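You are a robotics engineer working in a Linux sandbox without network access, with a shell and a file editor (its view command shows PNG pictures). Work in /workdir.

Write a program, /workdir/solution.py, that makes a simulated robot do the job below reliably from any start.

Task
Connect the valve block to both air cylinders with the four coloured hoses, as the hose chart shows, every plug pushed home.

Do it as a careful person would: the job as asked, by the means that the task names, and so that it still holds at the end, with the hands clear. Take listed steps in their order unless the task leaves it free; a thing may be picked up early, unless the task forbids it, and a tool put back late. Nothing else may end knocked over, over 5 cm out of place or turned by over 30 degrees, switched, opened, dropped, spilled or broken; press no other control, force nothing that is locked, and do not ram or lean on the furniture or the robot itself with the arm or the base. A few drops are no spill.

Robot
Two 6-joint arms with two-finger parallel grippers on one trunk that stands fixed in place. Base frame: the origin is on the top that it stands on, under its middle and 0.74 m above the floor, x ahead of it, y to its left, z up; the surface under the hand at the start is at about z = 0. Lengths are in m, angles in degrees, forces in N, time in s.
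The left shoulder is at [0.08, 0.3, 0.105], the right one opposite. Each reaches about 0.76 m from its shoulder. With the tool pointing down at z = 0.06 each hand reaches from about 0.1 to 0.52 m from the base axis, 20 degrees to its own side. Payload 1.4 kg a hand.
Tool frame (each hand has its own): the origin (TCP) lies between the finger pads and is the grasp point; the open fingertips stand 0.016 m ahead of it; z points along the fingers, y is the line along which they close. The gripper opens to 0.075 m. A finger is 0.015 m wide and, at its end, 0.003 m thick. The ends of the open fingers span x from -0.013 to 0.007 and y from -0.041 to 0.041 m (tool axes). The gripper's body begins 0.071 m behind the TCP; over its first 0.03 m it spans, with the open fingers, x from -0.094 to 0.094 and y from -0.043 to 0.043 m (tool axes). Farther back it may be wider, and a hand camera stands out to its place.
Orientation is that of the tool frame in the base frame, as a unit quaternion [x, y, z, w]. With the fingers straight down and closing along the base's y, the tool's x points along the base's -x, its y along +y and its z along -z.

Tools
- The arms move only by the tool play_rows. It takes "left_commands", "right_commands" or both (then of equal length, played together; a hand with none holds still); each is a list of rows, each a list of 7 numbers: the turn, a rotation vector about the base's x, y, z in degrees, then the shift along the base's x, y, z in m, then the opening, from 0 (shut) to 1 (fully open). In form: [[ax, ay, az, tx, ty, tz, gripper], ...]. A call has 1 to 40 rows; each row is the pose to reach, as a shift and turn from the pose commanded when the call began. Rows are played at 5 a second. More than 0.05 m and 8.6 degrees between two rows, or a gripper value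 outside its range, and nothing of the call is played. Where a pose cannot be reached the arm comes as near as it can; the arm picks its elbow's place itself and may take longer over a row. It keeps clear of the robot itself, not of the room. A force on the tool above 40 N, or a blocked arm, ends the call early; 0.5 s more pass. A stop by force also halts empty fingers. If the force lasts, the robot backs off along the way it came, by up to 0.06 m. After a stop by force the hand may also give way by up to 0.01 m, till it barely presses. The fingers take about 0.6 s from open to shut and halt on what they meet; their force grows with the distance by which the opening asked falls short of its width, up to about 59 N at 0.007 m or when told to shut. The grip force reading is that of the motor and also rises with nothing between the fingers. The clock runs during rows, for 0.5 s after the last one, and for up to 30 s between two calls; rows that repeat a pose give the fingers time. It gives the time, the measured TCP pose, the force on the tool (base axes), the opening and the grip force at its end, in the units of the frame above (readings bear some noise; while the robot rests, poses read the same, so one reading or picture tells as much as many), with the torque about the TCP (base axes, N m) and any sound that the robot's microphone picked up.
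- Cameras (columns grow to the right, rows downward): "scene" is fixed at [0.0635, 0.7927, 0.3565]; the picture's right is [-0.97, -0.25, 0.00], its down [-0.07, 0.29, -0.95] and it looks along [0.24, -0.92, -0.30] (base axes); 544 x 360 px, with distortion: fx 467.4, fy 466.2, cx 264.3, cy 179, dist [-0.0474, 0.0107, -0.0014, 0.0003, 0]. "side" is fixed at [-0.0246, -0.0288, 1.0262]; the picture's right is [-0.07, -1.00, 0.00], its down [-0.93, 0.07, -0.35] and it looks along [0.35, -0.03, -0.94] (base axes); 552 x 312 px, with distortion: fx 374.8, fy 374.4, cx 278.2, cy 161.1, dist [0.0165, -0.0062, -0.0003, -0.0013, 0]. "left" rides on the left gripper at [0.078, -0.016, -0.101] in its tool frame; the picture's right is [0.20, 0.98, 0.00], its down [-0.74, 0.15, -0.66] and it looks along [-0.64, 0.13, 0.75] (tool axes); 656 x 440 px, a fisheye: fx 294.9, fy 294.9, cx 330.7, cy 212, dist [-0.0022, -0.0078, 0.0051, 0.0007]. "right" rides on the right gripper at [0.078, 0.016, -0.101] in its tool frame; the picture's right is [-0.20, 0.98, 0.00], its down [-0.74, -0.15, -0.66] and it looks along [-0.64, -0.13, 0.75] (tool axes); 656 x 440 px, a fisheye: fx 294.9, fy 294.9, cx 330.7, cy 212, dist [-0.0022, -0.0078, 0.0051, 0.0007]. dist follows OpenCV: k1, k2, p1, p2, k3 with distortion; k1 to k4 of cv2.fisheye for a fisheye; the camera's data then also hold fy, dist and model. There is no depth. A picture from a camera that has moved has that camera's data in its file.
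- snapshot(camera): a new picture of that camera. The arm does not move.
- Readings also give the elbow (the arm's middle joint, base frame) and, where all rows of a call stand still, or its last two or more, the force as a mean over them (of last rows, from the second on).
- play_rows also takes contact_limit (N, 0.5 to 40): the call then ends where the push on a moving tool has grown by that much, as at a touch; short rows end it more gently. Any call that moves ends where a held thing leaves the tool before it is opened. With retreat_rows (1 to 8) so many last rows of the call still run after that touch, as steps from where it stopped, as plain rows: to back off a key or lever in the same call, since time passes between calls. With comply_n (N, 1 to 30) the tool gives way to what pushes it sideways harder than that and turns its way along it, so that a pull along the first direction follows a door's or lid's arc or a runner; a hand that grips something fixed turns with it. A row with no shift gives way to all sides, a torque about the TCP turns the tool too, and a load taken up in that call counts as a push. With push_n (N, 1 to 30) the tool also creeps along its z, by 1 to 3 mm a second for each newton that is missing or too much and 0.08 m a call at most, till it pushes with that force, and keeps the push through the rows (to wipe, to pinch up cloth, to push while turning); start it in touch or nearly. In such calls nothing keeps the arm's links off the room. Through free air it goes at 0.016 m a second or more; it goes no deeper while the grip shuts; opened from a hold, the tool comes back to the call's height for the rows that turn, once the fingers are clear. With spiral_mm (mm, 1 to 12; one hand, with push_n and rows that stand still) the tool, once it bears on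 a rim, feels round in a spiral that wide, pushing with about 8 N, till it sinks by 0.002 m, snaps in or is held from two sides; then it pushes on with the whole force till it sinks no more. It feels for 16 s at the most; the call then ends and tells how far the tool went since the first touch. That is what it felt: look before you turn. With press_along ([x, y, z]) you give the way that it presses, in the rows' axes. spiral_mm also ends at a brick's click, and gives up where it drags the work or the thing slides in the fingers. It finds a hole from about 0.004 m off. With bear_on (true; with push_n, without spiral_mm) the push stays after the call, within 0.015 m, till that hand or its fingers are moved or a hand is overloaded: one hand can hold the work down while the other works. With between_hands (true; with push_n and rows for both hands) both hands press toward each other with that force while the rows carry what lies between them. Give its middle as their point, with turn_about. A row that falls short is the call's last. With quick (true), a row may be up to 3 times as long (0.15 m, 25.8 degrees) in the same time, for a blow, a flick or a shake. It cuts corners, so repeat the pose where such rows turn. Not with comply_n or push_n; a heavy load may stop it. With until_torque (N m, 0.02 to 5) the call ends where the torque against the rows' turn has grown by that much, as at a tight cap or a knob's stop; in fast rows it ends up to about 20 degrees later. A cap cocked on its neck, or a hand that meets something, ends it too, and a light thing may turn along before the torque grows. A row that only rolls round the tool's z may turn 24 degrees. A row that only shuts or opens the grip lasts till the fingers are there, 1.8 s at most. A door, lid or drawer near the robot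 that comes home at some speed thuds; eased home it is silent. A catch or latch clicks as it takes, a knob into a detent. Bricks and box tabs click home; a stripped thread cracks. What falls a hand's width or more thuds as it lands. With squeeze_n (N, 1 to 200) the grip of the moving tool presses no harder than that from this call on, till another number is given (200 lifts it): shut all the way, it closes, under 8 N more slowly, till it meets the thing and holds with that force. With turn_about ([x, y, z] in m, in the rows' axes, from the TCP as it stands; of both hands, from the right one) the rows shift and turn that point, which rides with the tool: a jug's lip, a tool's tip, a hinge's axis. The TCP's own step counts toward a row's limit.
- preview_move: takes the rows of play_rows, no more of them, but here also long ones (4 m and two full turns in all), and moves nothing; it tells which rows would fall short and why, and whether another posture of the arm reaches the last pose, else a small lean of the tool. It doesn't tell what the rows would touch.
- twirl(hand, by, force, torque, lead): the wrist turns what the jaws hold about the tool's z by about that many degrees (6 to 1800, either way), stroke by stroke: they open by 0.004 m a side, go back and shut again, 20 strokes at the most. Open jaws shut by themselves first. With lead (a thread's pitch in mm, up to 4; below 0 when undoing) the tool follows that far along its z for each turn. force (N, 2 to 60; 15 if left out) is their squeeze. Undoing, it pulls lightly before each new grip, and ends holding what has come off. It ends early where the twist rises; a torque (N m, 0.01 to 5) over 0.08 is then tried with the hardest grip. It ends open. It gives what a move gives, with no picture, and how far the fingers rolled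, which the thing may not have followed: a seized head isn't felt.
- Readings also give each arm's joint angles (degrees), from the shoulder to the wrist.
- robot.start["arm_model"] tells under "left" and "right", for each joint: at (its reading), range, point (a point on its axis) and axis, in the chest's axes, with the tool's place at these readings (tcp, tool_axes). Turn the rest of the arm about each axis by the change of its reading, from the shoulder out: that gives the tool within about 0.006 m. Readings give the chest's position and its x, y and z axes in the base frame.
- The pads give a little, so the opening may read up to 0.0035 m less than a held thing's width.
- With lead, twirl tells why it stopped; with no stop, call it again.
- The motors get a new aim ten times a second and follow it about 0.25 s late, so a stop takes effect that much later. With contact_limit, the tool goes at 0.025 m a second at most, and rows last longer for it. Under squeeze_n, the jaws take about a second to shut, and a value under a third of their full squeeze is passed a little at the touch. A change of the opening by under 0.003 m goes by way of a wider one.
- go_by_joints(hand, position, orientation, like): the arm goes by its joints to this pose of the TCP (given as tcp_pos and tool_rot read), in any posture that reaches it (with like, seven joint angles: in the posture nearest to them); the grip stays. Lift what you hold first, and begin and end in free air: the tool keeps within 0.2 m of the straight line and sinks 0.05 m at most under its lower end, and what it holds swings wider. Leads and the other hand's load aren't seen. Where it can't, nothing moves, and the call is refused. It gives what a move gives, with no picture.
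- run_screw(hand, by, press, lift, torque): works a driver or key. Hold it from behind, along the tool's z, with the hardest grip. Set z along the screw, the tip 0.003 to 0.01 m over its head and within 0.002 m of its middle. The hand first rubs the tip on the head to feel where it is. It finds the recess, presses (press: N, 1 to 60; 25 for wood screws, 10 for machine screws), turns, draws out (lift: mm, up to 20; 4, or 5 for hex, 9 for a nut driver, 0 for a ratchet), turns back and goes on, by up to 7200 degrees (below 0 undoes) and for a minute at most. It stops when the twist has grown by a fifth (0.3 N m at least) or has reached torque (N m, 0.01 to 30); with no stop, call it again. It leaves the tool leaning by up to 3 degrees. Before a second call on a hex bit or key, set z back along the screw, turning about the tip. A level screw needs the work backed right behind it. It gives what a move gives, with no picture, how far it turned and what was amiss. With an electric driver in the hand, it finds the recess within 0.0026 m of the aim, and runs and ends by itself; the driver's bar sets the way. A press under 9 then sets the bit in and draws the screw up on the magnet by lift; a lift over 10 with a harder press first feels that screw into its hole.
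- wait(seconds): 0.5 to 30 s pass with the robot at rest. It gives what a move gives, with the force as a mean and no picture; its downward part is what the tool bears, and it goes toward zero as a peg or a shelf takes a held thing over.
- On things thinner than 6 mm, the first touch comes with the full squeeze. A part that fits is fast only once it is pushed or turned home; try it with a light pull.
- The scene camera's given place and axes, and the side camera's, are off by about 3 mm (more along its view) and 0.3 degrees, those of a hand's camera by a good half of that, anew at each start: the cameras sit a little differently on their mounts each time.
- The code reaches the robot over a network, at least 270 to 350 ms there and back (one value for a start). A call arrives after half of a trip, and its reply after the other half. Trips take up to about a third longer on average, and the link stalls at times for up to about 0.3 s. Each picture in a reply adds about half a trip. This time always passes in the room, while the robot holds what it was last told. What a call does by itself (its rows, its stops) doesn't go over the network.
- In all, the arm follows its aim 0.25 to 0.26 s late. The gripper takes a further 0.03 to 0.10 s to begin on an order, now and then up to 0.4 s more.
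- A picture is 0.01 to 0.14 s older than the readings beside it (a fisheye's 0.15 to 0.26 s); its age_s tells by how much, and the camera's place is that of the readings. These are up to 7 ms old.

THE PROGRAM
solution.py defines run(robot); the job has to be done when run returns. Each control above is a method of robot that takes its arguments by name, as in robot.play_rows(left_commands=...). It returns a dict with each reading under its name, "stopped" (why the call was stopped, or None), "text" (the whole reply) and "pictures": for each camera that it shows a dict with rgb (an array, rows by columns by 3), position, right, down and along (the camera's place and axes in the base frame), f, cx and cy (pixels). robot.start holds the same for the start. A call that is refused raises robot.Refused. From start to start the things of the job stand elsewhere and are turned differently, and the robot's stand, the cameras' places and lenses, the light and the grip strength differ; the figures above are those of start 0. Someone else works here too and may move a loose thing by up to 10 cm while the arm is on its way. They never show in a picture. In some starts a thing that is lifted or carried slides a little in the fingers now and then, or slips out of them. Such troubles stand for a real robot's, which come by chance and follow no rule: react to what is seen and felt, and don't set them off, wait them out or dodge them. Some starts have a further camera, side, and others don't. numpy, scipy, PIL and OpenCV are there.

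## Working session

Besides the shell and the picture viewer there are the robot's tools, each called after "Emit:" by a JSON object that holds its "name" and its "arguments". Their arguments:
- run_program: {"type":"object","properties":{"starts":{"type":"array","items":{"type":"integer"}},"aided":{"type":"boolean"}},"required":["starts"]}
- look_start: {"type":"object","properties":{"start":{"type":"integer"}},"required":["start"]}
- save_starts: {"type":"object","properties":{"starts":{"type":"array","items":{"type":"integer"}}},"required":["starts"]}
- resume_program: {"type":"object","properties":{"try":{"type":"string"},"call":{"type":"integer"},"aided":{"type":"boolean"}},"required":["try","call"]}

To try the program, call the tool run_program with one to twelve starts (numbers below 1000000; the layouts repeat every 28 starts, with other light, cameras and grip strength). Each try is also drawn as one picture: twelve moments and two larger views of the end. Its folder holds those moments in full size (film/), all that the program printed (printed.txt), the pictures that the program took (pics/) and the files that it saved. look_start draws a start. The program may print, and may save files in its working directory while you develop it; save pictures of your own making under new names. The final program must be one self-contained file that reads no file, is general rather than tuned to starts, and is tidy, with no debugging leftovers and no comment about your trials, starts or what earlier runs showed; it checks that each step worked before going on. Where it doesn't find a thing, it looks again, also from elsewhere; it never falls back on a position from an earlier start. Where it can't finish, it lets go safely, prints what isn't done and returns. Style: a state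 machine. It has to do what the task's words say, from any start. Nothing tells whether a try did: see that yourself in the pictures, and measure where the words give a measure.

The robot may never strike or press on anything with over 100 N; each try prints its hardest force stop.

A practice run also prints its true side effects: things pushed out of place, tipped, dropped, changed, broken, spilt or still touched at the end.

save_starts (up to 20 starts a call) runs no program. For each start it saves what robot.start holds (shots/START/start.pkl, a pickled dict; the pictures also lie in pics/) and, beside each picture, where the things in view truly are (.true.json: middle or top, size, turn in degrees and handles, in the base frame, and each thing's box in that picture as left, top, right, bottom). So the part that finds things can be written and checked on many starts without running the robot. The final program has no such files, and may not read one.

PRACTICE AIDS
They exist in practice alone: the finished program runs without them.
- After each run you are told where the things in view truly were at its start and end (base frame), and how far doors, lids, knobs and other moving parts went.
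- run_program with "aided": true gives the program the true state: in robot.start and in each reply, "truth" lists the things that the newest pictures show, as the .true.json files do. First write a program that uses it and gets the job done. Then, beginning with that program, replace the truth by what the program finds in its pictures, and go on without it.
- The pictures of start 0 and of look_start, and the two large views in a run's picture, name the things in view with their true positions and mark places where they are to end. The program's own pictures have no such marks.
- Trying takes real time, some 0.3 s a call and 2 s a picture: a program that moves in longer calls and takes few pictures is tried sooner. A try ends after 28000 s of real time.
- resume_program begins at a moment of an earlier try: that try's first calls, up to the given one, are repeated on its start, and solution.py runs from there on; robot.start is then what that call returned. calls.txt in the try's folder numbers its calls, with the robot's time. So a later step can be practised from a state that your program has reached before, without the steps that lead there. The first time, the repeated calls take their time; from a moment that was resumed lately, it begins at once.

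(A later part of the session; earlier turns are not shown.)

Emit:
{"name": "run_program", "arguments": {"starts": [2016,2017,2018,2019,2020,2021,2022,2023,2024,2025,2026,2027]}}

```text
start 2016: the program ran to its end; ended at 864 s after 375 calls; force stops 0; side effects: none; picture: runs/035_start2016/film.png
truly, at the start (base frame, m): yellow air hose middle [0.218, 0.183, 0.003]; yellow hose plug middle [0.329, 0.164, 0.008], turned -121.0 degrees; yellow hose plug middle [0.288, 0.095, 0.008], turned -121.0 degrees; blue air hose middle [0.285, -0.012, 0.003]; blue hose plug middle [0.398, -0.003, 0.008], turned -106.0 degrees; blue hose plug middle [0.376, -0.08, 0.008], turned -106.0 degrees; black air hose middle [0.304, -0.148, 0.003]; black hose plug middle [0.414, -0.12, 0.008], turned -97.0 degrees; black hose plug middle [0.405, -0.199, 0.008], turned -97.0 degrees; red air hose middle [0.191, -0.303, 0.003]; red hose plug middle [0.281, -0.235, 0.008], turned -74.0 degrees; red hose plug middle [0.303, -0.312, 0.008], turned -74.0 degrees; small yellow cylinder middle [0.36, 0.285, 0.035], turned -83.0 degrees; small yellow cylinder middle [0.435, 0.375, 0.035], turned -88.0 degrees; small yellow cylinder middle [0.34, 0.375, 0.035], turned -93.0 degrees; small yellow cylinder middle [0.265, 0.285, 0.035], turned -96.0 degrees
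truly, at the end (base frame, m): yellow air hose middle [0.355, -0.212, 0.023]; yellow hose plug middle [0.448, -0.108, 0.036], turned -90.0 degrees; yellow hose plug middle [0.448, -0.315, 0.036], turned -90.0 degrees; blue air hose middle [0.356, 0.033, 0.017]; blue hose plug middle [0.448, 0.135, 0.036], turned -90.0 degrees; blue hose plug middle [0.448, -0.072, 0.036], turned -91.0 degrees; black air hose middle [0.345, -0.19, 0.017]; black hose plug middle [0.448, -0.144, 0.036], turned -90.0 degrees; black hose plug middle [0.448, -0.235, 0.036], turned -90.0 degrees; red air hose middle [0.345, 0.009, 0.018]; red hose plug middle [0.448, 0.055, 0.036], turned -90.0 degrees; red hose plug middle [0.448, -0.036, 0.036], turned -90.0 degrees; small yellow cylinder middle [0.245, 0.375, 0.035], turned -86.0 degrees; small yellow cylinder middle [0.265, 0.285, 0.035], turned -96.0 degrees; small yellow cylinder middle [0.34, 0.375, 0.035], turned -93.0 degrees; small yellow cylinder middle [0.36, 0.285, 0.035], turned -83.0 degrees

start 2017: the program ran to its end; ended at 1018 s after 449 calls; force stops 0; side effects: none; picture: runs/035_start2017/film.png
truly, at the start (base frame, m): yellow air hose middle [0.175, 0.202, 0.003]; yellow hose plug middle [0.279, 0.245, 0.008], turned -88.0 degrees; yellow hose plug middle [0.281, 0.165, 0.008], turned -88.0 degrees; blue air hose middle [0.156, -0.039, 0.003]; blue hose plug middle [0.261, 0.004, 0.008], turned -89.0 degrees; blue hose plug middle [0.262, -0.079, 0.008], turned -90.0 degrees; black air hose middle [0.246, 0.036, 0.003]; black hose plug middle [0.357, 0.057, 0.008], turned -100.0 degrees; black hose plug middle [0.343, -0.022, 0.008], turned -100.0 degrees; red air hose middle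 [0.17, -0.218, 0.003]; red hose plug middle [0.254, -0.142, 0.008], turned -69.0 degrees; red hose plug middle [0.283, -0.217, 0.008], turned -69.0 degrees; small yellow cylinder middle [0.31, 0.385, 0.035], turned -83.0 degrees; small yellow cylinder middle [0.385, 0.475, 0.035], turned -88.0 degrees; small yellow cylinder middle [0.215, 0.385, 0.035], turned -96.0 degrees; small yellow cylinder middle [0.29, 0.475, 0.035], turned -93.0 degrees
truly, at the end (base frame, m): yellow air hose middle [0.305, -0.111, 0.022]; yellow hose plug middle [0.398, -0.008, 0.036], turned -90.0 degrees; yellow hose plug middle [0.398, -0.215, 0.036], turned -90.0 degrees; blue air hose middle [0.307, 0.132, 0.018]; blue hose plug middle [0.398, 0.235, 0.036], turned -90.0 degrees; blue hose plug middle [0.398, 0.028, 0.036], turned -90.0 degrees; black air hose middle [0.295, -0.089, 0.017]; black hose plug middle [0.398, -0.044, 0.036], turned -90.0 degrees; black hose plug middle [0.398, -0.135, 0.036], turned -90.0 degrees; red air hose middle [0.295, 0.108, 0.018]; red hose plug middle [0.398, 0.155, 0.036], turned -90.0 degrees; red hose plug middle [0.398, 0.064, 0.036], turned -90.0 degrees; small yellow cylinder middle [0.215, 0.385, 0.035], turned -96.0 degrees; small yellow cylinder middle [0.31, 0.385, 0.035], turned -83.0 degrees; small yellow cylinder middle [0.385, 0.475, 0.035], turned -88.0 degrees; filler leaflet middle [0.564, 0.57, 0.133], turned -90.0 degrees

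start 2018: the program ran to its end; ended at 956 s after 436 calls; force stops 0; side effects: none; picture: runs/035_start2018/film.png
truly, at the start (base frame, m): yellow air hose middle [0.261, 0.265, 0.003]; yellow hose plug middle [0.363, 0.312, 0.008], turned -86.0 degrees; yellow hose plug middle [0.369, 0.232, 0.008], turned -86.0 degrees; blue air hose middle [0.218, 0.085, 0.003]; blue hose plug middle [0.315, 0.142, 0.008], turned -80.0 degrees; blue hose plug middle [0.329, 0.064, 0.008], turned -80.0 degrees; black air hose middle [0.193, -0.041, 0.003]; black hose plug middle [0.303, -0.016, 0.008], turned -98.0 degrees; black hose plug middle [0.291, -0.095, 0.008], turned -98.0 degrees; red air hose middle [0.179, -0.26, 0.003]; red hose plug middle [0.236, -0.163, 0.008], turned -51.0 degrees; red hose plug middle [0.286, -0.225, 0.008], turned -51.0 degrees; small yellow cylinder middle [0.31, 0.385, 0.035], turned -83.0 degrees; small yellow cylinder middle [0.385, 0.475, 0.035], turned -88.0 degrees; small yellow cylinder middle [0.215, 0.385, 0.035], turned -96.0 degrees; small yellow cylinder middle [0.29, 0.475, 0.035], turned -93.0 degrees
truly, at the end (base frame, m): yellow air hose middle [0.305, -0.109, 0.024]; yellow hose plug middle [0.398, -0.008, 0.036], turned -89.0 degrees; yellow hose plug middle [0.398, -0.215, 0.036], turned -90.0 degrees; blue air hose middle [0.307, 0.132, 0.017]; blue hose plug middle [0.398, 0.235, 0.036], turned -90.0 degrees; blue hose plug middle [0.398, 0.028, 0.036], turned -90.0 degrees; black air hose middle [0.295, -0.083, 0.018]; black hose plug middle [0.398, -0.044, 0.036], turned -90.0 degrees; black hose plug middle [0.398, -0.135, 0.036], turned -91.0 degrees; red air hose middle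 [0.295, 0.111, 0.018]; red hose plug middle [0.398, 0.155, 0.036], turned -90.0 degrees; red hose plug middle [0.398, 0.064, 0.036], turned -89.0 degrees; small yellow cylinder middle [0.215, 0.385, 0.035], turned -96.0 degrees; small yellow cylinder middle [0.31, 0.385, 0.035], turned -83.0 degrees; small yellow cylinder middle [0.195, 0.475, 0.035], turned -86.0 degrees; small yellow cylinder middle [0.29, 0.475, 0.035], turned -93.0 degrees

start 2019: the program ran to its end; ended at 805 s after 365 calls; force stops 0; side effects: none; picture: runs/035_start2019/film.png
truly, at the start (base frame, m): yellow air hose middle [0.176, 0.265, 0.003]; yellow hose plug middle [0.289, 0.273, 0.008], turned -107.0 degrees; yellow hose plug middle [0.266, 0.197, 0.008], turned -107.0 degrees; blue air hose middle [0.199, 0.099, 0.003]; blue hose plug middle [0.308, 0.121, 0.008], turned -99.0 degrees; blue hose plug middle [0.297, 0.034, 0.008], turned -104.0 degrees; black air hose middle [0.252, 0.021, 0.004]; black hose plug middle [0.362, 0.039, 0.007], turned -105.0 degrees; black hose plug middle [0.348, -0.041, 0.007], turned -100.0 degrees; red air hose middle [0.226, -0.27, 0.003]; red hose plug middle [0.306, -0.191, 0.008], turned -66.0 degrees; red hose plug middle [0.338, -0.264, 0.008], turned -66.0 degrees; small yellow cylinder middle [0.31, 0.385, 0.035], turned -83.0 degrees; small yellow cylinder middle [0.385, 0.475, 0.035], turned -88.0 degrees; small yellow cylinder middle [0.215, 0.385, 0.035], turned -96.0 degrees; small yellow cylinder middle [0.29, 0.475, 0.035], turned -93.0 degrees
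truly, at the end (base frame, m): yellow air hose middle [0.308, -0.105, 0.021]; yellow hose plug middle [0.398, -0.008, 0.036], turned -90.0 degrees; yellow hose plug middle [0.398, -0.215, 0.036], turned -90.0 degrees; blue air hose middle [0.306, 0.132, 0.018]; blue hose plug middle [0.398, 0.235, 0.036], turned -90.0 degrees; blue hose plug middle [0.398, 0.028, 0.036], turned -90.0 degrees; black air hose middle [0.295, -0.089, 0.018]; black hose plug middle [0.398, -0.044, 0.036], turned -90.0 degrees; black hose plug middle [0.398, -0.135, 0.036], turned -90.0 degrees; red air hose middle [0.295, 0.111, 0.019]; red hose plug middle [0.398, 0.155, 0.036], turned -90.0 degrees; red hose plug middle [0.398, 0.064, 0.036], turned -90.0 degrees; small yellow cylinder middle [0.215, 0.385, 0.035], turned -96.0 degrees; small yellow cylinder middle [0.31, 0.385, 0.035], turned -83.0 degrees; small yellow cylinder middle [0.195, 0.475, 0.035], turned -86.0 degrees; small yellow cylinder middle [0.29, 0.475, 0.035], turned -93.0 degrees

start 2020: the program ran to its end; ended at 923 s after 396 calls; force stops 0; side effects: none; picture: runs/035_start2020/film.png
truly, at the start (base frame, m): yellow air hose middle [0.345, 0.31, 0.004]; yellow hose plug middle [0.457, 0.293, 0.008], turned -120.0 degrees; yellow hose plug middle [0.417, 0.223, 0.008], turned -120.0 degrees; blue air hose middle [0.397, 0.204, 0.003]; blue hose plug middle [0.491, 0.142, 0.008], turned -144.0 degrees; blue hose plug middle [0.426, 0.095, 0.008], turned -144.0 degrees; black air hose middle [0.252, 0.079, 0.003]; black hose plug middle [0.364, 0.062, 0.008], turned -120.0 degrees; black hose plug middle [0.324, -0.008, 0.008], turned -120.0 degrees; red air hose middle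 [0.167, 0.058, 0.005]; red hose plug middle [0.277, 0.034, 0.007], turned -122.0 degrees; red hose plug middle [0.234, -0.032, 0.007], turned -123.0 degrees; small yellow cylinder middle [0.566, 0.403, 0.035], turned -141.0 degrees; small yellow cylinder middle [0.633, 0.336, 0.035], turned -128.0 degrees; small yellow cylinder middle [0.615, 0.481, 0.035], turned -131.0 degrees; small yellow cylinder middle [0.682, 0.414, 0.035], turned -138.0 degrees
truly, at the end (base frame, m): yellow air hose middle [0.28, -0.011, 0.022]; yellow hose plug middle [0.417, -0.004, 0.036], turned -135.0 degrees; yellow hose plug middle [0.271, -0.151, 0.036], turned -135.0 degrees; blue air hose middle [0.451, 0.159, 0.018]; blue hose plug middle [0.589, 0.168, 0.036], turned -135.0 degrees; blue hose plug middle [0.443, 0.021, 0.036], turned -135.0 degrees; black air hose middle [0.286, 0.01, 0.017]; black hose plug middle [0.392, -0.03, 0.036], turned -135.0 degrees; black hose plug middle [0.327, -0.094, 0.036], turned -135.0 degrees; red air hose middle [0.428, 0.152, 0.018]; red hose plug middle [0.532, 0.111, 0.036], turned -135.0 degrees; red hose plug middle [0.468, 0.047, 0.036], turned -135.0 degrees; small yellow cylinder middle [0.566, 0.403, 0.035], turned -141.0 degrees; small yellow cylinder middle [0.615, 0.481, 0.035], turned -131.0 degrees; small yellow cylinder middle [0.633, 0.336, 0.035], turned -128.0 degrees

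start 2021: the program ran to its end; ended at 733 s after 341 calls; force stops 0; side effects: none; picture: runs/035_start2021/film.png
truly, at the start (base frame, m): yellow air hose middle [0.241, 0.252, 0.003]; yellow hose plug middle [0.354, 0.255, 0.008], turned -109.0 degrees; yellow hose plug middle [0.327, 0.18, 0.008], turned -109.0 degrees; blue air hose middle [0.196, 0.061, 0.003]; blue hose plug middle [0.3, 0.104, 0.008], turned -88.0 degrees; blue hose plug middle [0.303, 0.024, 0.008], turned -88.0 degrees; black air hose middle [0.202, -0.074, 0.003]; black hose plug middle [0.29, -0.033, 0.008], turned -70.0 degrees; black hose plug middle [0.317, -0.108, 0.008], turned -70.0 degrees; red air hose middle [0.131, -0.13, 0.003]; red hose plug middle [0.242, -0.145, 0.008], turned -119.0 degrees; red hose plug middle [0.204, -0.215, 0.008], turned -119.0 degrees; small yellow cylinder middle [0.31, 0.385, 0.035], turned -83.0 degrees; small yellow cylinder middle [0.385, 0.475, 0.035], turned -88.0 degrees; small yellow cylinder middle [0.215, 0.385, 0.035], turned -96.0 degrees; small yellow cylinder middle [0.29, 0.475, 0.035], turned -93.0 degrees
truly, at the end (base frame, m): yellow air hose middle [0.306, -0.11, 0.021]; yellow hose plug middle [0.398, -0.008, 0.036], turned -90.0 degrees; yellow hose plug middle [0.398, -0.215, 0.036], turned -90.0 degrees; blue air hose middle [0.306, 0.132, 0.018]; blue hose plug middle [0.398, 0.235, 0.036], turned -90.0 degrees; blue hose plug middle [0.398, 0.028, 0.036], turned -90.0 degrees; black air hose middle [0.303, -0.06, 0.018]; black hose plug middle [0.398, -0.044, 0.036], turned -90.0 degrees; black hose plug middle [0.398, -0.135, 0.036], turned -90.0 degrees; red air hose middle [0.295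, 0.107, 0.019]; red hose plug middle [0.398, 0.155, 0.036], turned -90.0 degrees; red hose plug middle [0.398, 0.064, 0.036], turned -90.0 degrees; small yellow cylinder middle [0.215, 0.385, 0.035], turned -96.0 degrees; small yellow cylinder middle [0.31, 0.385, 0.035], turned -83.0 degrees; small yellow cylinder middle [0.195, 0.475, 0.035], turned -86.0 degrees; small yellow cylinder middle [0.385, 0.475, 0.035], turned -88.0 degrees

start 2022: the program ran to its end; ended at 1180 s after 490 calls; force stops 0; side effects: none; picture: runs/035_start2022/film.png
truly, at the start (base frame, m): yellow air hose middle [0.243, 0.146, 0.003]; yellow hose plug middle [0.357, 0.159, 0.008], turned -104.0 degrees; yellow hose plug middle [0.333, 0.082, 0.008], turned -102.0 degrees; blue air hose middle [0.219, 0.08, 0.004]; blue hose plug middle [0.325, 0.119, 0.007], turned -90.0 degrees; blue hose plug middle [0.325, 0.039, 0.007], turned -90.0 degrees; black air hose middle [0.242, -0.035, 0.003]; black hose plug middle [0.354, -0.04, 0.008], turned -113.0 degrees; black hose plug middle [0.323, -0.113, 0.008], turned -113.0 degrees; red air hose middle [0.233, -0.225, 0.003]; red hose plug middle [0.327, -0.163, 0.008], turned -77.0 degrees; red hose plug middle [0.345, -0.241, 0.008], turned -77.0 degrees; small yellow cylinder middle [0.31, 0.385, 0.035], turned -83.0 degrees; small yellow cylinder middle [0.385, 0.475, 0.035], turned -88.0 degrees; small yellow cylinder middle [0.215, 0.385, 0.035], turned -96.0 degrees; small yellow cylinder middle [0.29, 0.475, 0.035], turned -93.0 degrees
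truly, at the end (base frame, m): yellow air hose middle [0.307, -0.104, 0.025]; yellow hose plug middle [0.398, -0.008, 0.036], turned -89.0 degrees; yellow hose plug middle [0.398, -0.215, 0.036], turned -90.0 degrees; blue air hose middle [0.304, 0.004, 0.029]; blue hose plug middle [0.379, 0.062, 0.013], turned 142.0 degrees; blue hose plug middle [0.398, 0.028, 0.036], turned 89.0 degrees; black air hose middle [0.295, -0.09, 0.017]; black hose plug middle [0.398, -0.044, 0.036], turned -90.0 degrees; black hose plug middle [0.398, -0.135, 0.036], turned -90.0 degrees; red air hose middle [0.295, 0.11, 0.018]; red hose plug middle [0.398, 0.155, 0.036], turned -90.0 degrees; red hose plug middle [0.398, 0.064, 0.036], turned -89.0 degrees; small yellow cylinder middle [0.215, 0.385, 0.035], turned -96.0 degrees; small yellow cylinder middle [0.31, 0.385, 0.035], turned -83.0 degrees; small yellow cylinder middle [0.29, 0.475, 0.035], turned -93.0 degrees; small yellow cylinder middle [0.385, 0.475, 0.035], turned -88.0 degrees
Not done: the blue hose is not home in port A.

start 2023: the program ran to its end; ended at 902 s after 401 calls; force stops 0; side effects: none; picture: runs/035_start2023/film.png
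truly, at the start (base frame, m): yellow air hose middle [0.195, 0.244, 0.003]; yellow hose plug middle [0.304, 0.275, 0.008], turned -95.0 degrees; yellow hose plug middle [0.296, 0.195, 0.008], turned -95.0 degrees; blue air hose middle [0.204, 0.082, 0.003]; blue hose plug middle [0.307, 0.128, 0.008], turned -87.0 degrees; blue hose plug middle [0.312, 0.048, 0.008], turned -87.0 degrees; black air hose middle [0.219, -0.014, 0.003]; black hose plug middle [0.332, -0.012, 0.008], turned -110.0 degrees; black hose plug middle [0.305, -0.087, 0.008], turned -110.0 degrees; red air hose middle [0.248, -0.249, 0.003]; red hose plug middle [0.351, -0.204, 0.008], turned -87.0 degrees; red hose plug middle [0.355, -0.283, 0.008], turned -87.0 degrees; small yellow cylinder middle [0.31, 0.385, 0.035], turned -83.0 degrees; small yellow cylinder middle [0.385, 0.475, 0.035], turned -88.0 degrees; small yellow cylinder middle [0.215, 0.385, 0.035], turned -96.0 degrees; small yellow cylinder middle [0.29, 0.475, 0.035], turned -93.0 degrees
truly, at the end (base frame, m): yellow air hose middle [0.306, -0.106, 0.023]; yellow hose plug middle [0.398, -0.008, 0.036], turned -90.0 degrees; yellow hose plug middle [0.398, -0.215, 0.036], turned -90.0 degrees; blue air hose middle [0.307, 0.132, 0.018]; blue hose plug middle [0.398, 0.235, 0.036], turned -90.0 degrees; blue hose plug middle [0.398, 0.028, 0.036], turned -90.0 degrees; black air hose middle [0.295, -0.091, 0.017]; black hose plug middle [0.398, -0.044, 0.036], turned -90.0 degrees; black hose plug middle [0.398, -0.135, 0.036], turned -90.0 degrees; red air hose middle [0.295, 0.111, 0.018]; red hose plug middle [0.398, 0.155, 0.036], turned -90.0 degrees; red hose plug middle [0.398, 0.064, 0.036], turned -89.0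 degrees; small yellow cylinder middle [0.215, 0.385, 0.035], turned -96.0 degrees; small yellow cylinder middle [0.31, 0.385, 0.035], turned -83.0 degrees; small yellow cylinder middle [0.195, 0.475, 0.035], turned -86.0 degrees; small yellow cylinder middle [0.29, 0.475, 0.035], turned -93.0 degrees

start 2024: the program ran to its end; ended at 1051 s after 481 calls; force stops 0; side effects: none; picture: runs/035_start2024/film.png
truly, at the start (base frame, m): yellow air hose middle [0.137, 0.09, 0.003]; yellow hose plug middle [0.229, 0.156, 0.008], turned -76.0 degrees; yellow hose plug middle [0.249, 0.079, 0.008], turned -75.0 degrees; blue air hose middle [0.226, 0.098, 0.003]; blue hose plug middle [0.338, 0.101, 0.008], turned -109.0 degrees; blue hose plug middle [0.312, 0.025, 0.008], turned -109.0 degrees; black air hose middle [0.171, -0.031, 0.003]; black hose plug middle [0.282, -0.016, 0.008], turned -104.0 degrees; black hose plug middle [0.266, -0.094, 0.008], turned -100.0 degrees; red air hose middle [0.1, -0.095, 0.005]; red hose plug middle [0.215, -0.054, 0.007], turned -88.0 degrees; red hose plug middle [0.193, -0.153, 0.007], turned -95.0 degrees; small yellow cylinder middle [0.31, 0.385, 0.035], turned -83.0 degrees; small yellow cylinder middle [0.385, 0.475, 0.035], turned -88.0 degrees; small yellow cylinder middle [0.215, 0.385, 0.035], turned -96.0 degrees; small yellow cylinder middle [0.29, 0.475, 0.035], turned -93.0 degrees
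truly, at the end (base frame, m): yellow air hose middle [0.308, -0.105, 0.023]; yellow hose plug middle [0.398, -0.008, 0.036], turned -90.0 degrees; yellow hose plug middle [0.398, -0.215, 0.036], turned -89.0 degrees; blue air hose middle [0.306, 0.131, 0.018]; blue hose plug middle [0.398, 0.235, 0.036], turned -89.0 degrees; blue hose plug middle [0.398, 0.028, 0.036], turned -90.0 degrees; black air hose middle [0.295, -0.09, 0.017]; black hose plug middle [0.398, -0.044, 0.036], turned -90.0 degrees; black hose plug middle [0.398, -0.135, 0.036], turned -90.0 degrees; red air hose middle [0.297, 0.096, 0.019]; red hose plug middle [0.398, 0.155, 0.036], turned -90.0 degrees; red hose plug middle [0.398, 0.064, 0.036], turned -90.0 degrees; small yellow cylinder middle [0.215, 0.385, 0.035], turned -96.0 degrees; small yellow cylinder middle [0.31, 0.385, 0.035], turned -83.0 degrees; small yellow cylinder middle [0.195, 0.475, 0.035], turned -86.0 degrees; small yellow cylinder middle [0.29, 0.475, 0.035], turned -93.0 degrees

start 2025: the program ran to its end; ended at 798 s after 377 calls; force stops 0; side effects: none; picture: runs/035_start2025/film.png
truly, at the start (base frame, m): yellow air hose middle [0.212, 0.24, 0.003]; yellow hose plug middle [0.315, 0.284, 0.008], turned -88.0 degrees; yellow hose plug middle [0.318, 0.204, 0.008], turned -88.0 degrees; blue air hose middle [0.186, 0.072, 0.003]; blue hose plug middle [0.274, 0.142, 0.008], turned -72.0 degrees; blue hose plug middle [0.299, 0.066, 0.008], turned -72.0 degrees; black air hose middle [0.218, -0.03, 0.003]; black hose plug middle [0.32, 0.018, 0.008], turned -86.0 degrees; black hose plug middle [0.326, -0.062, 0.008], turned -86.0 degrees; red air hose middle [0.252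, -0.172, 0.003]; red hose plug middle [0.361, -0.198, 0.008], turned -124.0 degrees; red hose plug middle [0.316, -0.264, 0.008], turned -124.0 degrees; small yellow cylinder middle [0.31, 0.385, 0.035], turned -83.0 degrees; small yellow cylinder middle [0.385, 0.475, 0.035], turned -88.0 degrees; small yellow cylinder middle [0.215, 0.385, 0.035], turned -96.0 degrees; small yellow cylinder middle [0.29, 0.475, 0.035], turned -93.0 degrees
truly, at the end (base frame, m): yellow air hose middle [0.305, -0.112, 0.023]; yellow hose plug middle [0.398, -0.008, 0.036], turned -90.0 degrees; yellow hose plug middle [0.398, -0.215, 0.036], turned -90.0 degrees; blue air hose middle [0.307, 0.131, 0.018]; blue hose plug middle [0.398, 0.235, 0.036], turned -90.0 degrees; blue hose plug middle [0.398, 0.028, 0.036], turned -90.0 degrees; black air hose middle [0.295, -0.085, 0.017]; black hose plug middle [0.398, -0.044, 0.036], turned -90.0 degrees; black hose plug middle [0.398, -0.135, 0.036], turned -90.0 degrees; red air hose middle [0.295, 0.111, 0.018]; red hose plug middle [0.398, 0.155, 0.036], turned -90.0 degrees; red hose plug middle [0.398, 0.064, 0.036], turned -90.0 degrees; small yellow cylinder middle [0.215, 0.385, 0.035], turned -96.0 degrees; small yellow cylinder middle [0.31, 0.385, 0.035], turned -83.0 degrees; small yellow cylinder middle [0.195, 0.475, 0.035], turned -86.0 degrees; small yellow cylinder middle [0.29, 0.475, 0.035], turned -93.0 degrees

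start 2026: the program ran to its end; ended at 1164 s after 494 calls; force stops 0; side effects: none; picture: runs/035_start2026/film.png
truly, at the start (base frame, m): yellow air hose middle [0.349, 0.287, 0.004]; yellow hose plug middle [0.462, 0.283, 0.008], turned -113.0 degrees; yellow hose plug middle [0.431, 0.209, 0.008], turned -112.0 degrees; blue air hose middle [0.432, 0.21, 0.003]; blue hose plug middle [0.534, 0.163, 0.008], turned -136.0 degrees; blue hose plug middle [0.477, 0.107, 0.008], turned -136.0 degrees; black air hose middle [0.299, 0.19, 0.003]; black hose plug middle [0.389, 0.122, 0.008], turned -148.0 degrees; black hose plug middle [0.321, 0.08, 0.008], turned -148.0 degrees; red air hose middle [0.091, -0.105, 0.003]; red hose plug middle [0.201, -0.082, 0.008], turned -99.0 degrees; red hose plug middle [0.188, -0.161, 0.008], turned -99.0 degrees; small yellow cylinder middle [0.566, 0.403, 0.035], turned -141.0 degrees; small yellow cylinder middle [0.633, 0.336, 0.035], turned -128.0 degrees; hose chart middle [0.548, -0.116, 0.133], turned -135.0 degrees; small yellow cylinder middle [0.615, 0.481, 0.035], turned -131.0 degrees
truly, at the end (base frame, m): yellow air hose middle [0.279, -0.012, 0.022]; yellow hose plug middle [0.417, -0.004, 0.036], turned -135.0 degrees; yellow hose plug middle [0.271, -0.151, 0.036], turned -135.0 degrees; blue air hose middle [0.451, 0.159, 0.018]; blue hose plug middle [0.589, 0.168, 0.036], turned -135.0 degrees; blue hose plug middle [0.443, 0.021, 0.036], turned -135.0 degrees; black air hose middle [0.374, 0.018, 0.034]; black hose plug middle [0.392, -0.029, 0.036], turned -137.0 degrees; black hose plug middle [0.328, -0.094, 0.036], turned -136.0 degrees; red air hose middle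 [0.422, 0.145, 0.018]; red hose plug middle [0.532, 0.111, 0.036], turned -135.0 degrees; red hose plug middle [0.467, 0.046, 0.036], turned -133.0 degrees; small yellow cylinder middle [0.566, 0.403, 0.035], turned -141.0 degrees; hose chart middle [0.548, -0.116, 0.133], turned -135.0 degrees; small yellow cylinder middle [0.615, 0.481, 0.035], turned -131.0 degrees; small yellow cylinder middle [0.633, 0.336, 0.035], turned -128.0 degrees

start 2027: the program ran to its end; ended at 1085 s after 468 calls; force stops 0; side effects: none; picture: runs/035_start2027/film.png
truly, at the start (base frame, m): yellow air hose middle [0.245, 0.266, 0.003]; yellow hose plug middle [0.357, 0.279, 0.008], turned -104.0 degrees; yellow hose plug middle [0.337, 0.202, 0.008], turned -104.0 degrees; blue air hose middle [0.187, 0.062, 0.005]; blue hose plug middle [0.293, 0.102, 0.007], turned -90.0 degrees; blue hose plug middle [0.293, 0.022, 0.007], turned -91.0 degrees; black air hose middle [0.262, 0.018, 0.003]; black hose plug middle [0.368, 0.056, 0.008], turned -91.0 degrees; black hose plug middle [0.367, -0.024, 0.008], turned -91.0 degrees; red air hose middle [0.244, -0.116, 0.003]; red hose plug middle [0.347, -0.069, 0.008], turned -87.0 degrees; red hose plug middle [0.352, -0.149, 0.008], turned -87.0 degrees; small yellow cylinder middle [0.31, 0.385, 0.035], turned -83.0 degrees; small yellow cylinder middle [0.385, 0.475, 0.035], turned -88.0 degrees; small yellow cylinder middle [0.215, 0.385, 0.035], turned -96.0 degrees; small yellow cylinder middle [0.29, 0.475, 0.035], turned -93.0 degrees
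truly, at the end (base frame, m): yellow air hose middle [0.305, -0.111, 0.022]; yellow hose plug middle [0.398, -0.008, 0.036], turned -90.0 degrees; yellow hose plug middle [0.398, -0.215, 0.036], turned -90.0 degrees; blue air hose middle [0.306, 0.132, 0.021]; blue hose plug middle [0.397, 0.235, 0.036], turned -89.0 degrees; blue hose plug middle [0.398, 0.028, 0.036], turned -90.0 degrees; black air hose middle [0.295, -0.091, 0.017]; black hose plug middle [0.398, -0.044, 0.036], turned -90.0 degrees; black hose plug middle [0.398, -0.135, 0.036], turned -90.0 degrees; red air hose middle [0.295, 0.111, 0.018]; red hose plug middle [0.398, 0.155, 0.036], turned -90.0 degrees; red hose plug middle [0.398, 0.064, 0.036], turned -90.0 degrees; small yellow cylinder middle [0.215, 0.385, 0.035], turned -96.0 degrees; small yellow cylinder middle [0.31, 0.385, 0.035], turned -83.0 degrees; small yellow cylinder middle [0.195, 0.475, 0.035], turned -86.0 degrees; small yellow cylinder middle [0.29, 0.475, 0.035], turned -93.0 degrees
```

```bash
cd /workdir; cat src/f_plan.py
```

```text
# ---------------------------------------------------------------- planning

class Survey:
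    """What is known of the table: the loose plugs, where hoses lie and where something tall stands."""

    GRID = Table.GRID
    TALL_Z = 0.055

    def __init__(self, calibration):
        self.calibration = calibration
        self.plugs, self.tables = [], []
        self.sharpness = np.zeros(self.GRID.shape[:2], np.float32)
        self.hoses = {colour: np.full_like(self.sharpness, 0.1) for colour in COLOURS}
        self.tall, self.tall_seen = np.ones_like(self.sharpness), np.zeros_like(self.sharpness)

    def value(self, grid_map, points):
        return sample(grid_map, ((points[..., :2] - self.GRID[0, 0, :2]) / Table.STEP)[..., ::-1])

    def age(self, moved_colour):
        """After a hose has been handled, newer pictures overrule all that is known."""
        self.plugs = [plug for plug in self.plugs if plug.colour != moved_colour]
        self.tables = []
        self.sharpness *= 0.01
        for plug in self.plugs:
            plug.sharpness *= 0.01

    def forget(self, plug):
        self.plugs = [other for other in self.plugs if other is not plug]

    def add(self, table):
        low, high = self.GRID * [1, 1, 0] + Z * 0.004, self.GRID * [1, 1, 0] + Z * self.TALL_Z
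        sharpness = table.sharpness(low)
        better = sharpness > self.sharpness
        self.sharpness[better] = sharpness[better]
        for colour in COLOURS:
            self.hoses[colour][better] = table.amount(colour, low[better])[0]
        amount, seen = table.amount("yellow", high)
        bulky = cv2.morphologyEx(cv2.morphologyEx(np.uint8(amount > 0.3), cv2.MORPH_CLOSE, disc(1)),
                                 cv2.MORPH_OPEN, disc(5))
        self.tall[cv2.erode(np.uint8(seen), disc(6)) > bulky] = 0
        self.tall_seen[bulky > 0] = 1
        self.tables = self.tables[-11:] + [table]
        self.add_plugs(table)

    def add_plugs(self, table):
        outline = np.array([[x, y, 0] for x in (-0.025, 0, 0.022) for y in (-0.012, 0.012)])
        self.plugs = [plug for plug in self.plugs
                      if table.sharpness(plug.pose.apply(outline)).min() < plug.sharpness + 0.02]
        earlier = list(self.plugs)
        for plug in table.plugs:
            plug.sharpness = float(table.sharpness(plug.pose.apply(outline)).mean())
            same = min((other for other in earlier if other.colour == plug.colour), key=plug.distance, default=None)
            if same is None or same.distance(plug) > 0.02:
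                self.plugs.append(plug)
                continue
            earlier.remove(same)
            if same.sharpness * same.score < plug.sharpness * plug.score:
                self.plugs[self.plugs.index(same)] = plug

    def near_tall(self, points, cells):
        return self.value(cv2.dilate(self.tall * self.tall_seen, disc(cells)), points) > 0.5

    def in_work_area(self, plug):
        """Whether a find is in front of the plate, and no part of the robot's feet or of a fixture nearby."""
        from_feet = np.linalg.norm(self.calibration.plate().apply(plug.place)[:2] - FEET, axis=1).min()
        return abs(plug.place[1]) < 0.42 and from_feet > 0.09 and not self.near_tall(plug.place, 3)

    def best_plugs(self, colour, count):
        """The surest loose plugs of a colour, from left to right."""
        plugs = [plug for plug in self.plugs if plug.colour == colour and self.in_work_area(plug)]
        return sorted(sorted(plugs, key=lambda plug: -plug.score)[:count], key=lambda plug: -plug.place[1])

    def hose_bits(self, colour, start=None):
        """Bits of a hose that two views show at one place on the table, and how far along it each is from a start."""
        seen = [bit for table in self.tables for bit in table.hose_bits(colour) if self.in_work_area(bit)]
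        bits = []
        for bit in sorted(seen, key=lambda bit: -bit.score):
            agreeing = [other for other in seen if bit.resembles(other) and np.linalg.norm(other.eye - bit.eye) > 0.03
                        and (np.abs(bit.pose.local(other.place)[:2]) < [0.012, 0.003]).all()]
            if agreeing and all(bit.distance(other) > 0.012 for other in bits):
                bits.append(bit)
        if start is None:
            return bits, np.zeros(len(bits))
        places = np.array([start] + [bit.place for bit in bits])
        tree = minimum_spanning_tree(np.linalg.norm(places - places[:, None], axis=-1))
        return bits, shortest_path(tree, directed=False, indices=0)[1:]

    def clutter(self, colour, points):
        """How much of other hoses lies at these points, along the last but one axis."""
        return self.value(np.max([self.hoses[other] for other in COLOURS if other != colour], 0), points).mean(-1)


def solid(corners):
    """Points all over a convex part."""
    return np.array([a + (b - a) * share for a, b in combinations(corners, 2) for share in np.linspace(0, 1, 6)])


def over(tool):
    """The pose from which the hand comes down to this one."""
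    return tool.shifted(0.012 * tool.R[:, 0]).at_height(0.09)


@dataclass(frozen=True)
class Grasp:
    """How a plug is taken: the tool's lean, how far behind the sleeve's middle, and which way round.

    A tug takes a bit of hose, away from its plugs.
    """
    lean: float
    back: float = 0.006
    reverse: bool = False
    tug: bool = False

    @property
    def on_hose(self):
        return self.tug or self.back > 2 * SLEEVE_HALF

    def tool(self, plug_pose):
        R = tool_turn(yaw_of(plug_pose) + np.pi * self.reverse, self.lean * DEG)
        place = plug_pose.apply(-X * self.back)
        return Pose(R, place - Z * (SLEEVE_RADIUS + (FINGER @ R[2]).min()))


@dataclass
class Errand:
    """An arm takes a plug to a port, or, with no port, lays it down at a spot."""
    arm: Arm
    plug: Plug
    grasp: Grasp
    port: str = None
    spot: Pose = None
    tries: int = 0


class Planner:
    """Chooses the next errand. Hoses keep their U shape: the plugs of one never pass each other."""

    HANDS = {opening: np.vstack([solid(FINGER + Y * opening / 2) * [1, sign, 1] for sign in (-1, 1)]
                                + [solid(BODY), solid(CAMERA)]) for opening in (GRASP_OPENING, WIDE_OPENING)}
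    FOOTPRINT = np.array([[x, y, 0] for x in np.linspace(-0.012, 0.012, 7) for y in np.linspace(-0.016, 0.016, 9)])
    PLUGGING_GRASPS = {Grasp(22): 0.0, Grasp(17): 0.1, Grasp(27): 0.1, Grasp(22, 0.01): 0.25, Grasp(32): 0.3}
    SHIFTING_GRASPS = {**PLUGGING_GRASPS, Grasp(6): 0.3, Grasp(10, -0.008): 0.4, Grasp(-15, -0.008): 1.5,
                       Grasp(10, 0.042): 0.8, Grasp(20, 0.055): 0.9,
                       Grasp(8, 0.0, True): 0.8, Grasp(8, 0.045, True): 1.2}
    TUGGING_GRASPS = {Grasp(10, 0.0, tug=True): 0.0, Grasp(25, 0.0, tug=True): 0.2}
    NARROWEST, WIDEST = 0.045, 0.29
    MOST_CLEARINGS, MOST_TUGS = 4, 6

    def __init__(self, job):
        self.job, self.survey = job, job.survey
        self.failures, self.used_spots = [], []
        self.clearings, self.tugs = Counter(), Counter()
        self.current = None

    def collides(self, tool, taken, margin=0.0015, opening=GRASP_OPENING):
        """Whether the open hand would come down on the plate, the chart, a plugged-in plug or anything tall."""
        points, plate = tool.apply(self.HANDS[opening]), self.job.plate
        fronts = [[-0.045 if port in taken else 0.0, y - 0.008, 0.0] for port, y in PORT_Y.items()]
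        backs = [[FACE_X, y + 0.008, PORT_Z + 0.008] for y in PORT_Y.values()]
        low, high = np.vstack([plate.low, fronts, [0.09, -1, 0]]), np.vstack([plate.high, backs, [1, 1, 1]])
        if ((points[:, None] > low - margin) & (points[:, None] < high + margin)).all(2).any():
            return True
        low_points = points[(points[:, 2] < 0.078) & (points[:, 0] < 0)]
        return bool(self.survey.near_tall(low_points, 3 + int(1500 * margin)).any())

    def can_go(self, arm, tool, taken, spare=1):
        return not self.collides(tool, taken, 0.002 * spare) and arm.reaches(tool, over(tool), spare=spare)

    def grasp_cost(self, plug, grasp):
        """What speaks against a grasp: other hoses and plugs under the fingers, and earlier failures."""
        footprint = plug.pose.apply(self.FOOTPRINT - X * grasp.back)
        clutter = float(self.survey.clutter(plug.colour, footprint))
        for other in self.job.loose_plugs(plug.colour):
            if other is not plug:
                clutter += (np.abs(other.pose.local(footprint)[:, :2]) < [0.022, SLEEVE_RADIUS]).all(1).mean()
        failed = [0.3 + 0.9 * (abs(errand.grasp.back - grasp.back) < 0.01) + 0.4 * (errand.grasp == grasp)
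                  for errand in self.failures
                  if errand.plug.colour == plug.colour and errand.plug.distance(plug) < 0.025]
        return 4 * clutter + 2 * (plug.covered and not grasp.on_hose) + sum(failed)

    def takings(self, plug, grasps):
        """The arms and grasps that can take a plug, with their costs, the best first."""
        found = []
        for grasp in grasps:
            cost = grasps[grasp] + self.grasp_cost(plug, grasp)
            for arm in self.job.arms.values():
                if self.can_go(arm, grasp.tool(plug.pose), self.job.plugged):
                    stretch = np.linalg.norm(arm.joints(grasp.tool(plug.pose), arm.chain.home) - arm.chain.home)
                    found.append((cost + 0.1 * stretch + 0.05 * (arm is not self.job.arm), arm, grasp))
        return sorted(found, key=lambda taking: taking[0])

    def untidiness(self, places, port, partner):
        """The cost of bringing a plug to these places while its partner stays where it is."""
        if partner is None:
            return np.zeros(places.shape[:-1])
        place, partner_port = partner
        aside = (places[..., 1] - place[1]) * np.sign(PORT_Y[port] - PORT_Y[partner_port])
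        apart = np.linalg.norm(places[..., :2] - place[:2], axis=-1)
        return 40 * np.maximum(self.NARROWEST - aside, 0) + 25 * np.maximum(apart - self.WIDEST, 0)

    def in_loop(self, places, port, colour):
        """Whether a plug bound for this port would be trapped at these places by a hose that gets plugged in.

        If the port is inside the loop, only the part of the loop that hangs in the air is a hindrance.
        """
        ys = [PORT_Y[each] for each in self.job.chart[colour]]
        middle, half = np.mean(ys), np.ptp(ys) / 2
        depth = 0.11 if abs(PORT_Y[port] - middle) < half else 0.25 - 0.85 * half
        return np.hypot(places[..., 0] / depth, (places[..., 1] - middle) / (half + 0.04)) < 1

    def in_the_way(self, colour, other_colour):
        """The jobs of another hose whose plugs would be hard to take once this hose is plugged in."""
        def blocked(plug):
            tool, taken = Grasp(22).tool(plug.pose), self.job.free_ports(colour)
            return plug.place[0] > -0.1 and self.collides(tool, taken) and not self.collides(tool, [])

        if self.clearings[other_colour] >= self.MOST_CLEARINGS:
            return []
        return [(plug, port, partner) for plug, port, partner in self.jobs(other_colour)
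                if self.in_loop(plug.place, port, colour) or blocked(plug)]

    def hindrance(self, colour, later_colour):
        """The cost of doing a hose before another one: plugs to be cleared away, and plugs to be passed over."""
        passed = [(plug.place[1] - other.place[1]) * (PORT_Y[port] - other.place[1]) < 0
                  for plug, port, _ in self.jobs(colour) for other in self.job.loose_plugs(later_colour)]
        return len(self.in_the_way(colour, later_colour)) + 0.3 * sum(passed)

    def orders(self):
        """For each loose hose, the best order of hoses that begins with it, with its cost; the best first."""
        colours = [colour for colour in COLOURS if self.jobs(colour)]
        hindrances = {pair: self.hindrance(*pair) for pair in permutations(colours, 2)}
        best = [min((sum(hindrances[pair] for pair in combinations(order, 2)), order)
                    for order in permutations(colours) if order[0] == colour) for colour in colours]
        return sorted((cost + len(self.job.free_ports(order[0])) + (order[0] != self.current), order)
                      for cost, order in best)

    def plugging(self, plug, port):
        for cost, arm, grasp in self.takings(plug, self.PLUGGING_GRASPS):
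            if self.can_go(arm, grasp.tool(in_port(port, HOME_DEPTH)), self.job.plugged):
                return cost, Errand(arm, plug, grasp, port)
        return np.inf, None

    def spots(self, plug, port, partner, earlier=()):
        """Free places for a plug with their costs, the best first.

        They are near to its port or, if other hoses are to be done earlier, just out of their way.
        """
        places = np.stack(np.meshgrid(np.arange(-0.25, -0.105, 0.01), np.arange(-0.3, 0.301, 0.01), SLEEVE_RADIUS),
                          -1).reshape(-1, 3)
        moved, to_go = np.linalg.norm(places - plug.place, axis=1), np.abs(places[:, 1] - PORT_Y[port])
        cost = 6 * self.survey.clutter(plug.colour, places[:, None] + self.FOOTPRINT * [2.5, 1.4, 1])
        cost += self.untidiness(places, port, partner) + 2 * np.abs(places[:, 0] + 0.14) + 2 * (moved < 0.04)
        cost += 5 * moved + to_go if earlier else 8 * to_go
        for colour in earlier:
            cost += (3 if colour == earlier[0] else 1) * self.in_loop(places + X * 0.02, port, colour)
        for colour, place in self.used_spots:
            cost += 0.7 * (colour == plug.colour) * (np.linalg.norm(places - place, axis=1) < 0.04)
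        for other in self.job.loose_plugs():
            if other is not plug:
                cost += 40 * np.maximum(0.05 - np.linalg.norm(places - other.place, axis=1), 0)
        return [(cost[k], places[k]) for k in np.argsort(cost)[:240:3]]

    def laying(self, arm, plug, grasp, spots):
        """The best of these spots at which this arm can lay the plug down, with its cost."""
        for yaw in np.radians([0, 40, -40, 80, -80]) + plug.yaw * grasp.tug:
            for cost, place in spots:
                if self.can_go(arm, grasp.tool(plug_pose(place, yaw)), self.job.plugged):
                    return cost + abs(yaw), plug_pose(place, yaw)
        return np.inf, None

    def shifting(self, plug, port, partner, earlier=()):
        spots, best, arms = self.spots(plug, port, partner, earlier), (np.inf, None), []
        for cost, arm, grasp in self.takings(plug, self.SHIFTING_GRASPS):
            if arm not in arms:
                spot_cost, spot = self.laying(arm, plug, grasp, spots)
                best = min(best, (cost + spot_cost, Errand(arm, plug, grasp, spot=spot)), key=lambda o: o[0])
                arms += [arm] if spot else []
        return best

    def jobs(self, colour):
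        """For each loose plug of a colour: its port, and the place and port of its partner."""
        plugs, ports = self.job.loose_plugs(colour), self.job.free_ports(colour)
        if len(plugs) == 2:
            return [(plugs[k], ports[k], (plugs[1 - k].place, ports[1 - k])) for k in range(2)]
        return [(plug, min(ports, key=lambda port: abs(PORT_Y[port] - plug.place[1])), None) for plug in plugs]

    def options(self, order):
        """The errands that bring the first of these hoses on or clear its way, with their costs."""
        options = [self.shifting(*job, order[:k])
                   for k in range(1, len(order)) for job in self.in_the_way(order[0], order[k])]
        hindered = 3.5 * bool(options)
        for plug, port, partner in self.jobs(order[0]):
            cost, errand = self.plugging(plug, port)
            untidiness = float(self.untidiness(in_port(port, 0).p, port, partner))
            options.append((cost + untidiness + hindered, errand))
            if cost + untidiness > 1:
                shift_cost, shift = self.shifting(plug, port, partner)
                to_go = abs(plug.place[1] - PORT_Y[port])
                if shift and (cost > 1 or abs(shift.spot.p[1] - PORT_Y[port]) < to_go - 0.04):
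                    options.append((shift_cost + 3.2 - 8 * to_go + hindered, shift))
        return options

    def tugging(self, colour):
        """The last resort for a plug that is hidden, caught or out of reach: its hose is drawn into the open."""
        ends = [port_mouth(port) for port in self.job.chart[colour] if port in self.job.plugged]
        bits, lengths = self.survey.hose_bits(colour, *ends)
        choices = [(cost - 10 * length, bit, arm, grasp)
                   for bit, length in zip(bits, lengths) for cost, arm, grasp in self.takings(bit, self.TUGGING_GRASPS)]
        for _, bit, arm, grasp in sorted(choices, key=lambda choice: choice[0])[:5]:
            spot = self.laying(arm, bit, grasp, self.spots(bit, self.job.free_ports(colour)[0], None))[1]
            if spot:
                return Errand(arm, bit, grasp, spot=spot)
        return None

    def choose(self):
        """The cheapest errand, counting what it costs to do its hose before the others."""
        best_cost, best = np.inf, None
        for order_cost, order in self.orders():
            if order_cost + 1.5 < best_cost:
                cost, errand = min(self.options(order), key=lambda option: option[0])
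                if order_cost + cost < best_cost:
                    best_cost, best, self.current = order_cost + cost, errand, order[0]
        if best and best.plug.colour != self.current:
            self.clearings[best.plug.colour] += 1
        for colour in filter(self.job.free_ports, COLOURS):
            if best is None and self.tugs[colour] < self.MOST_TUGS:
                self.tugs[colour] += 1
                best = self.tugging(colour)
        return best
```

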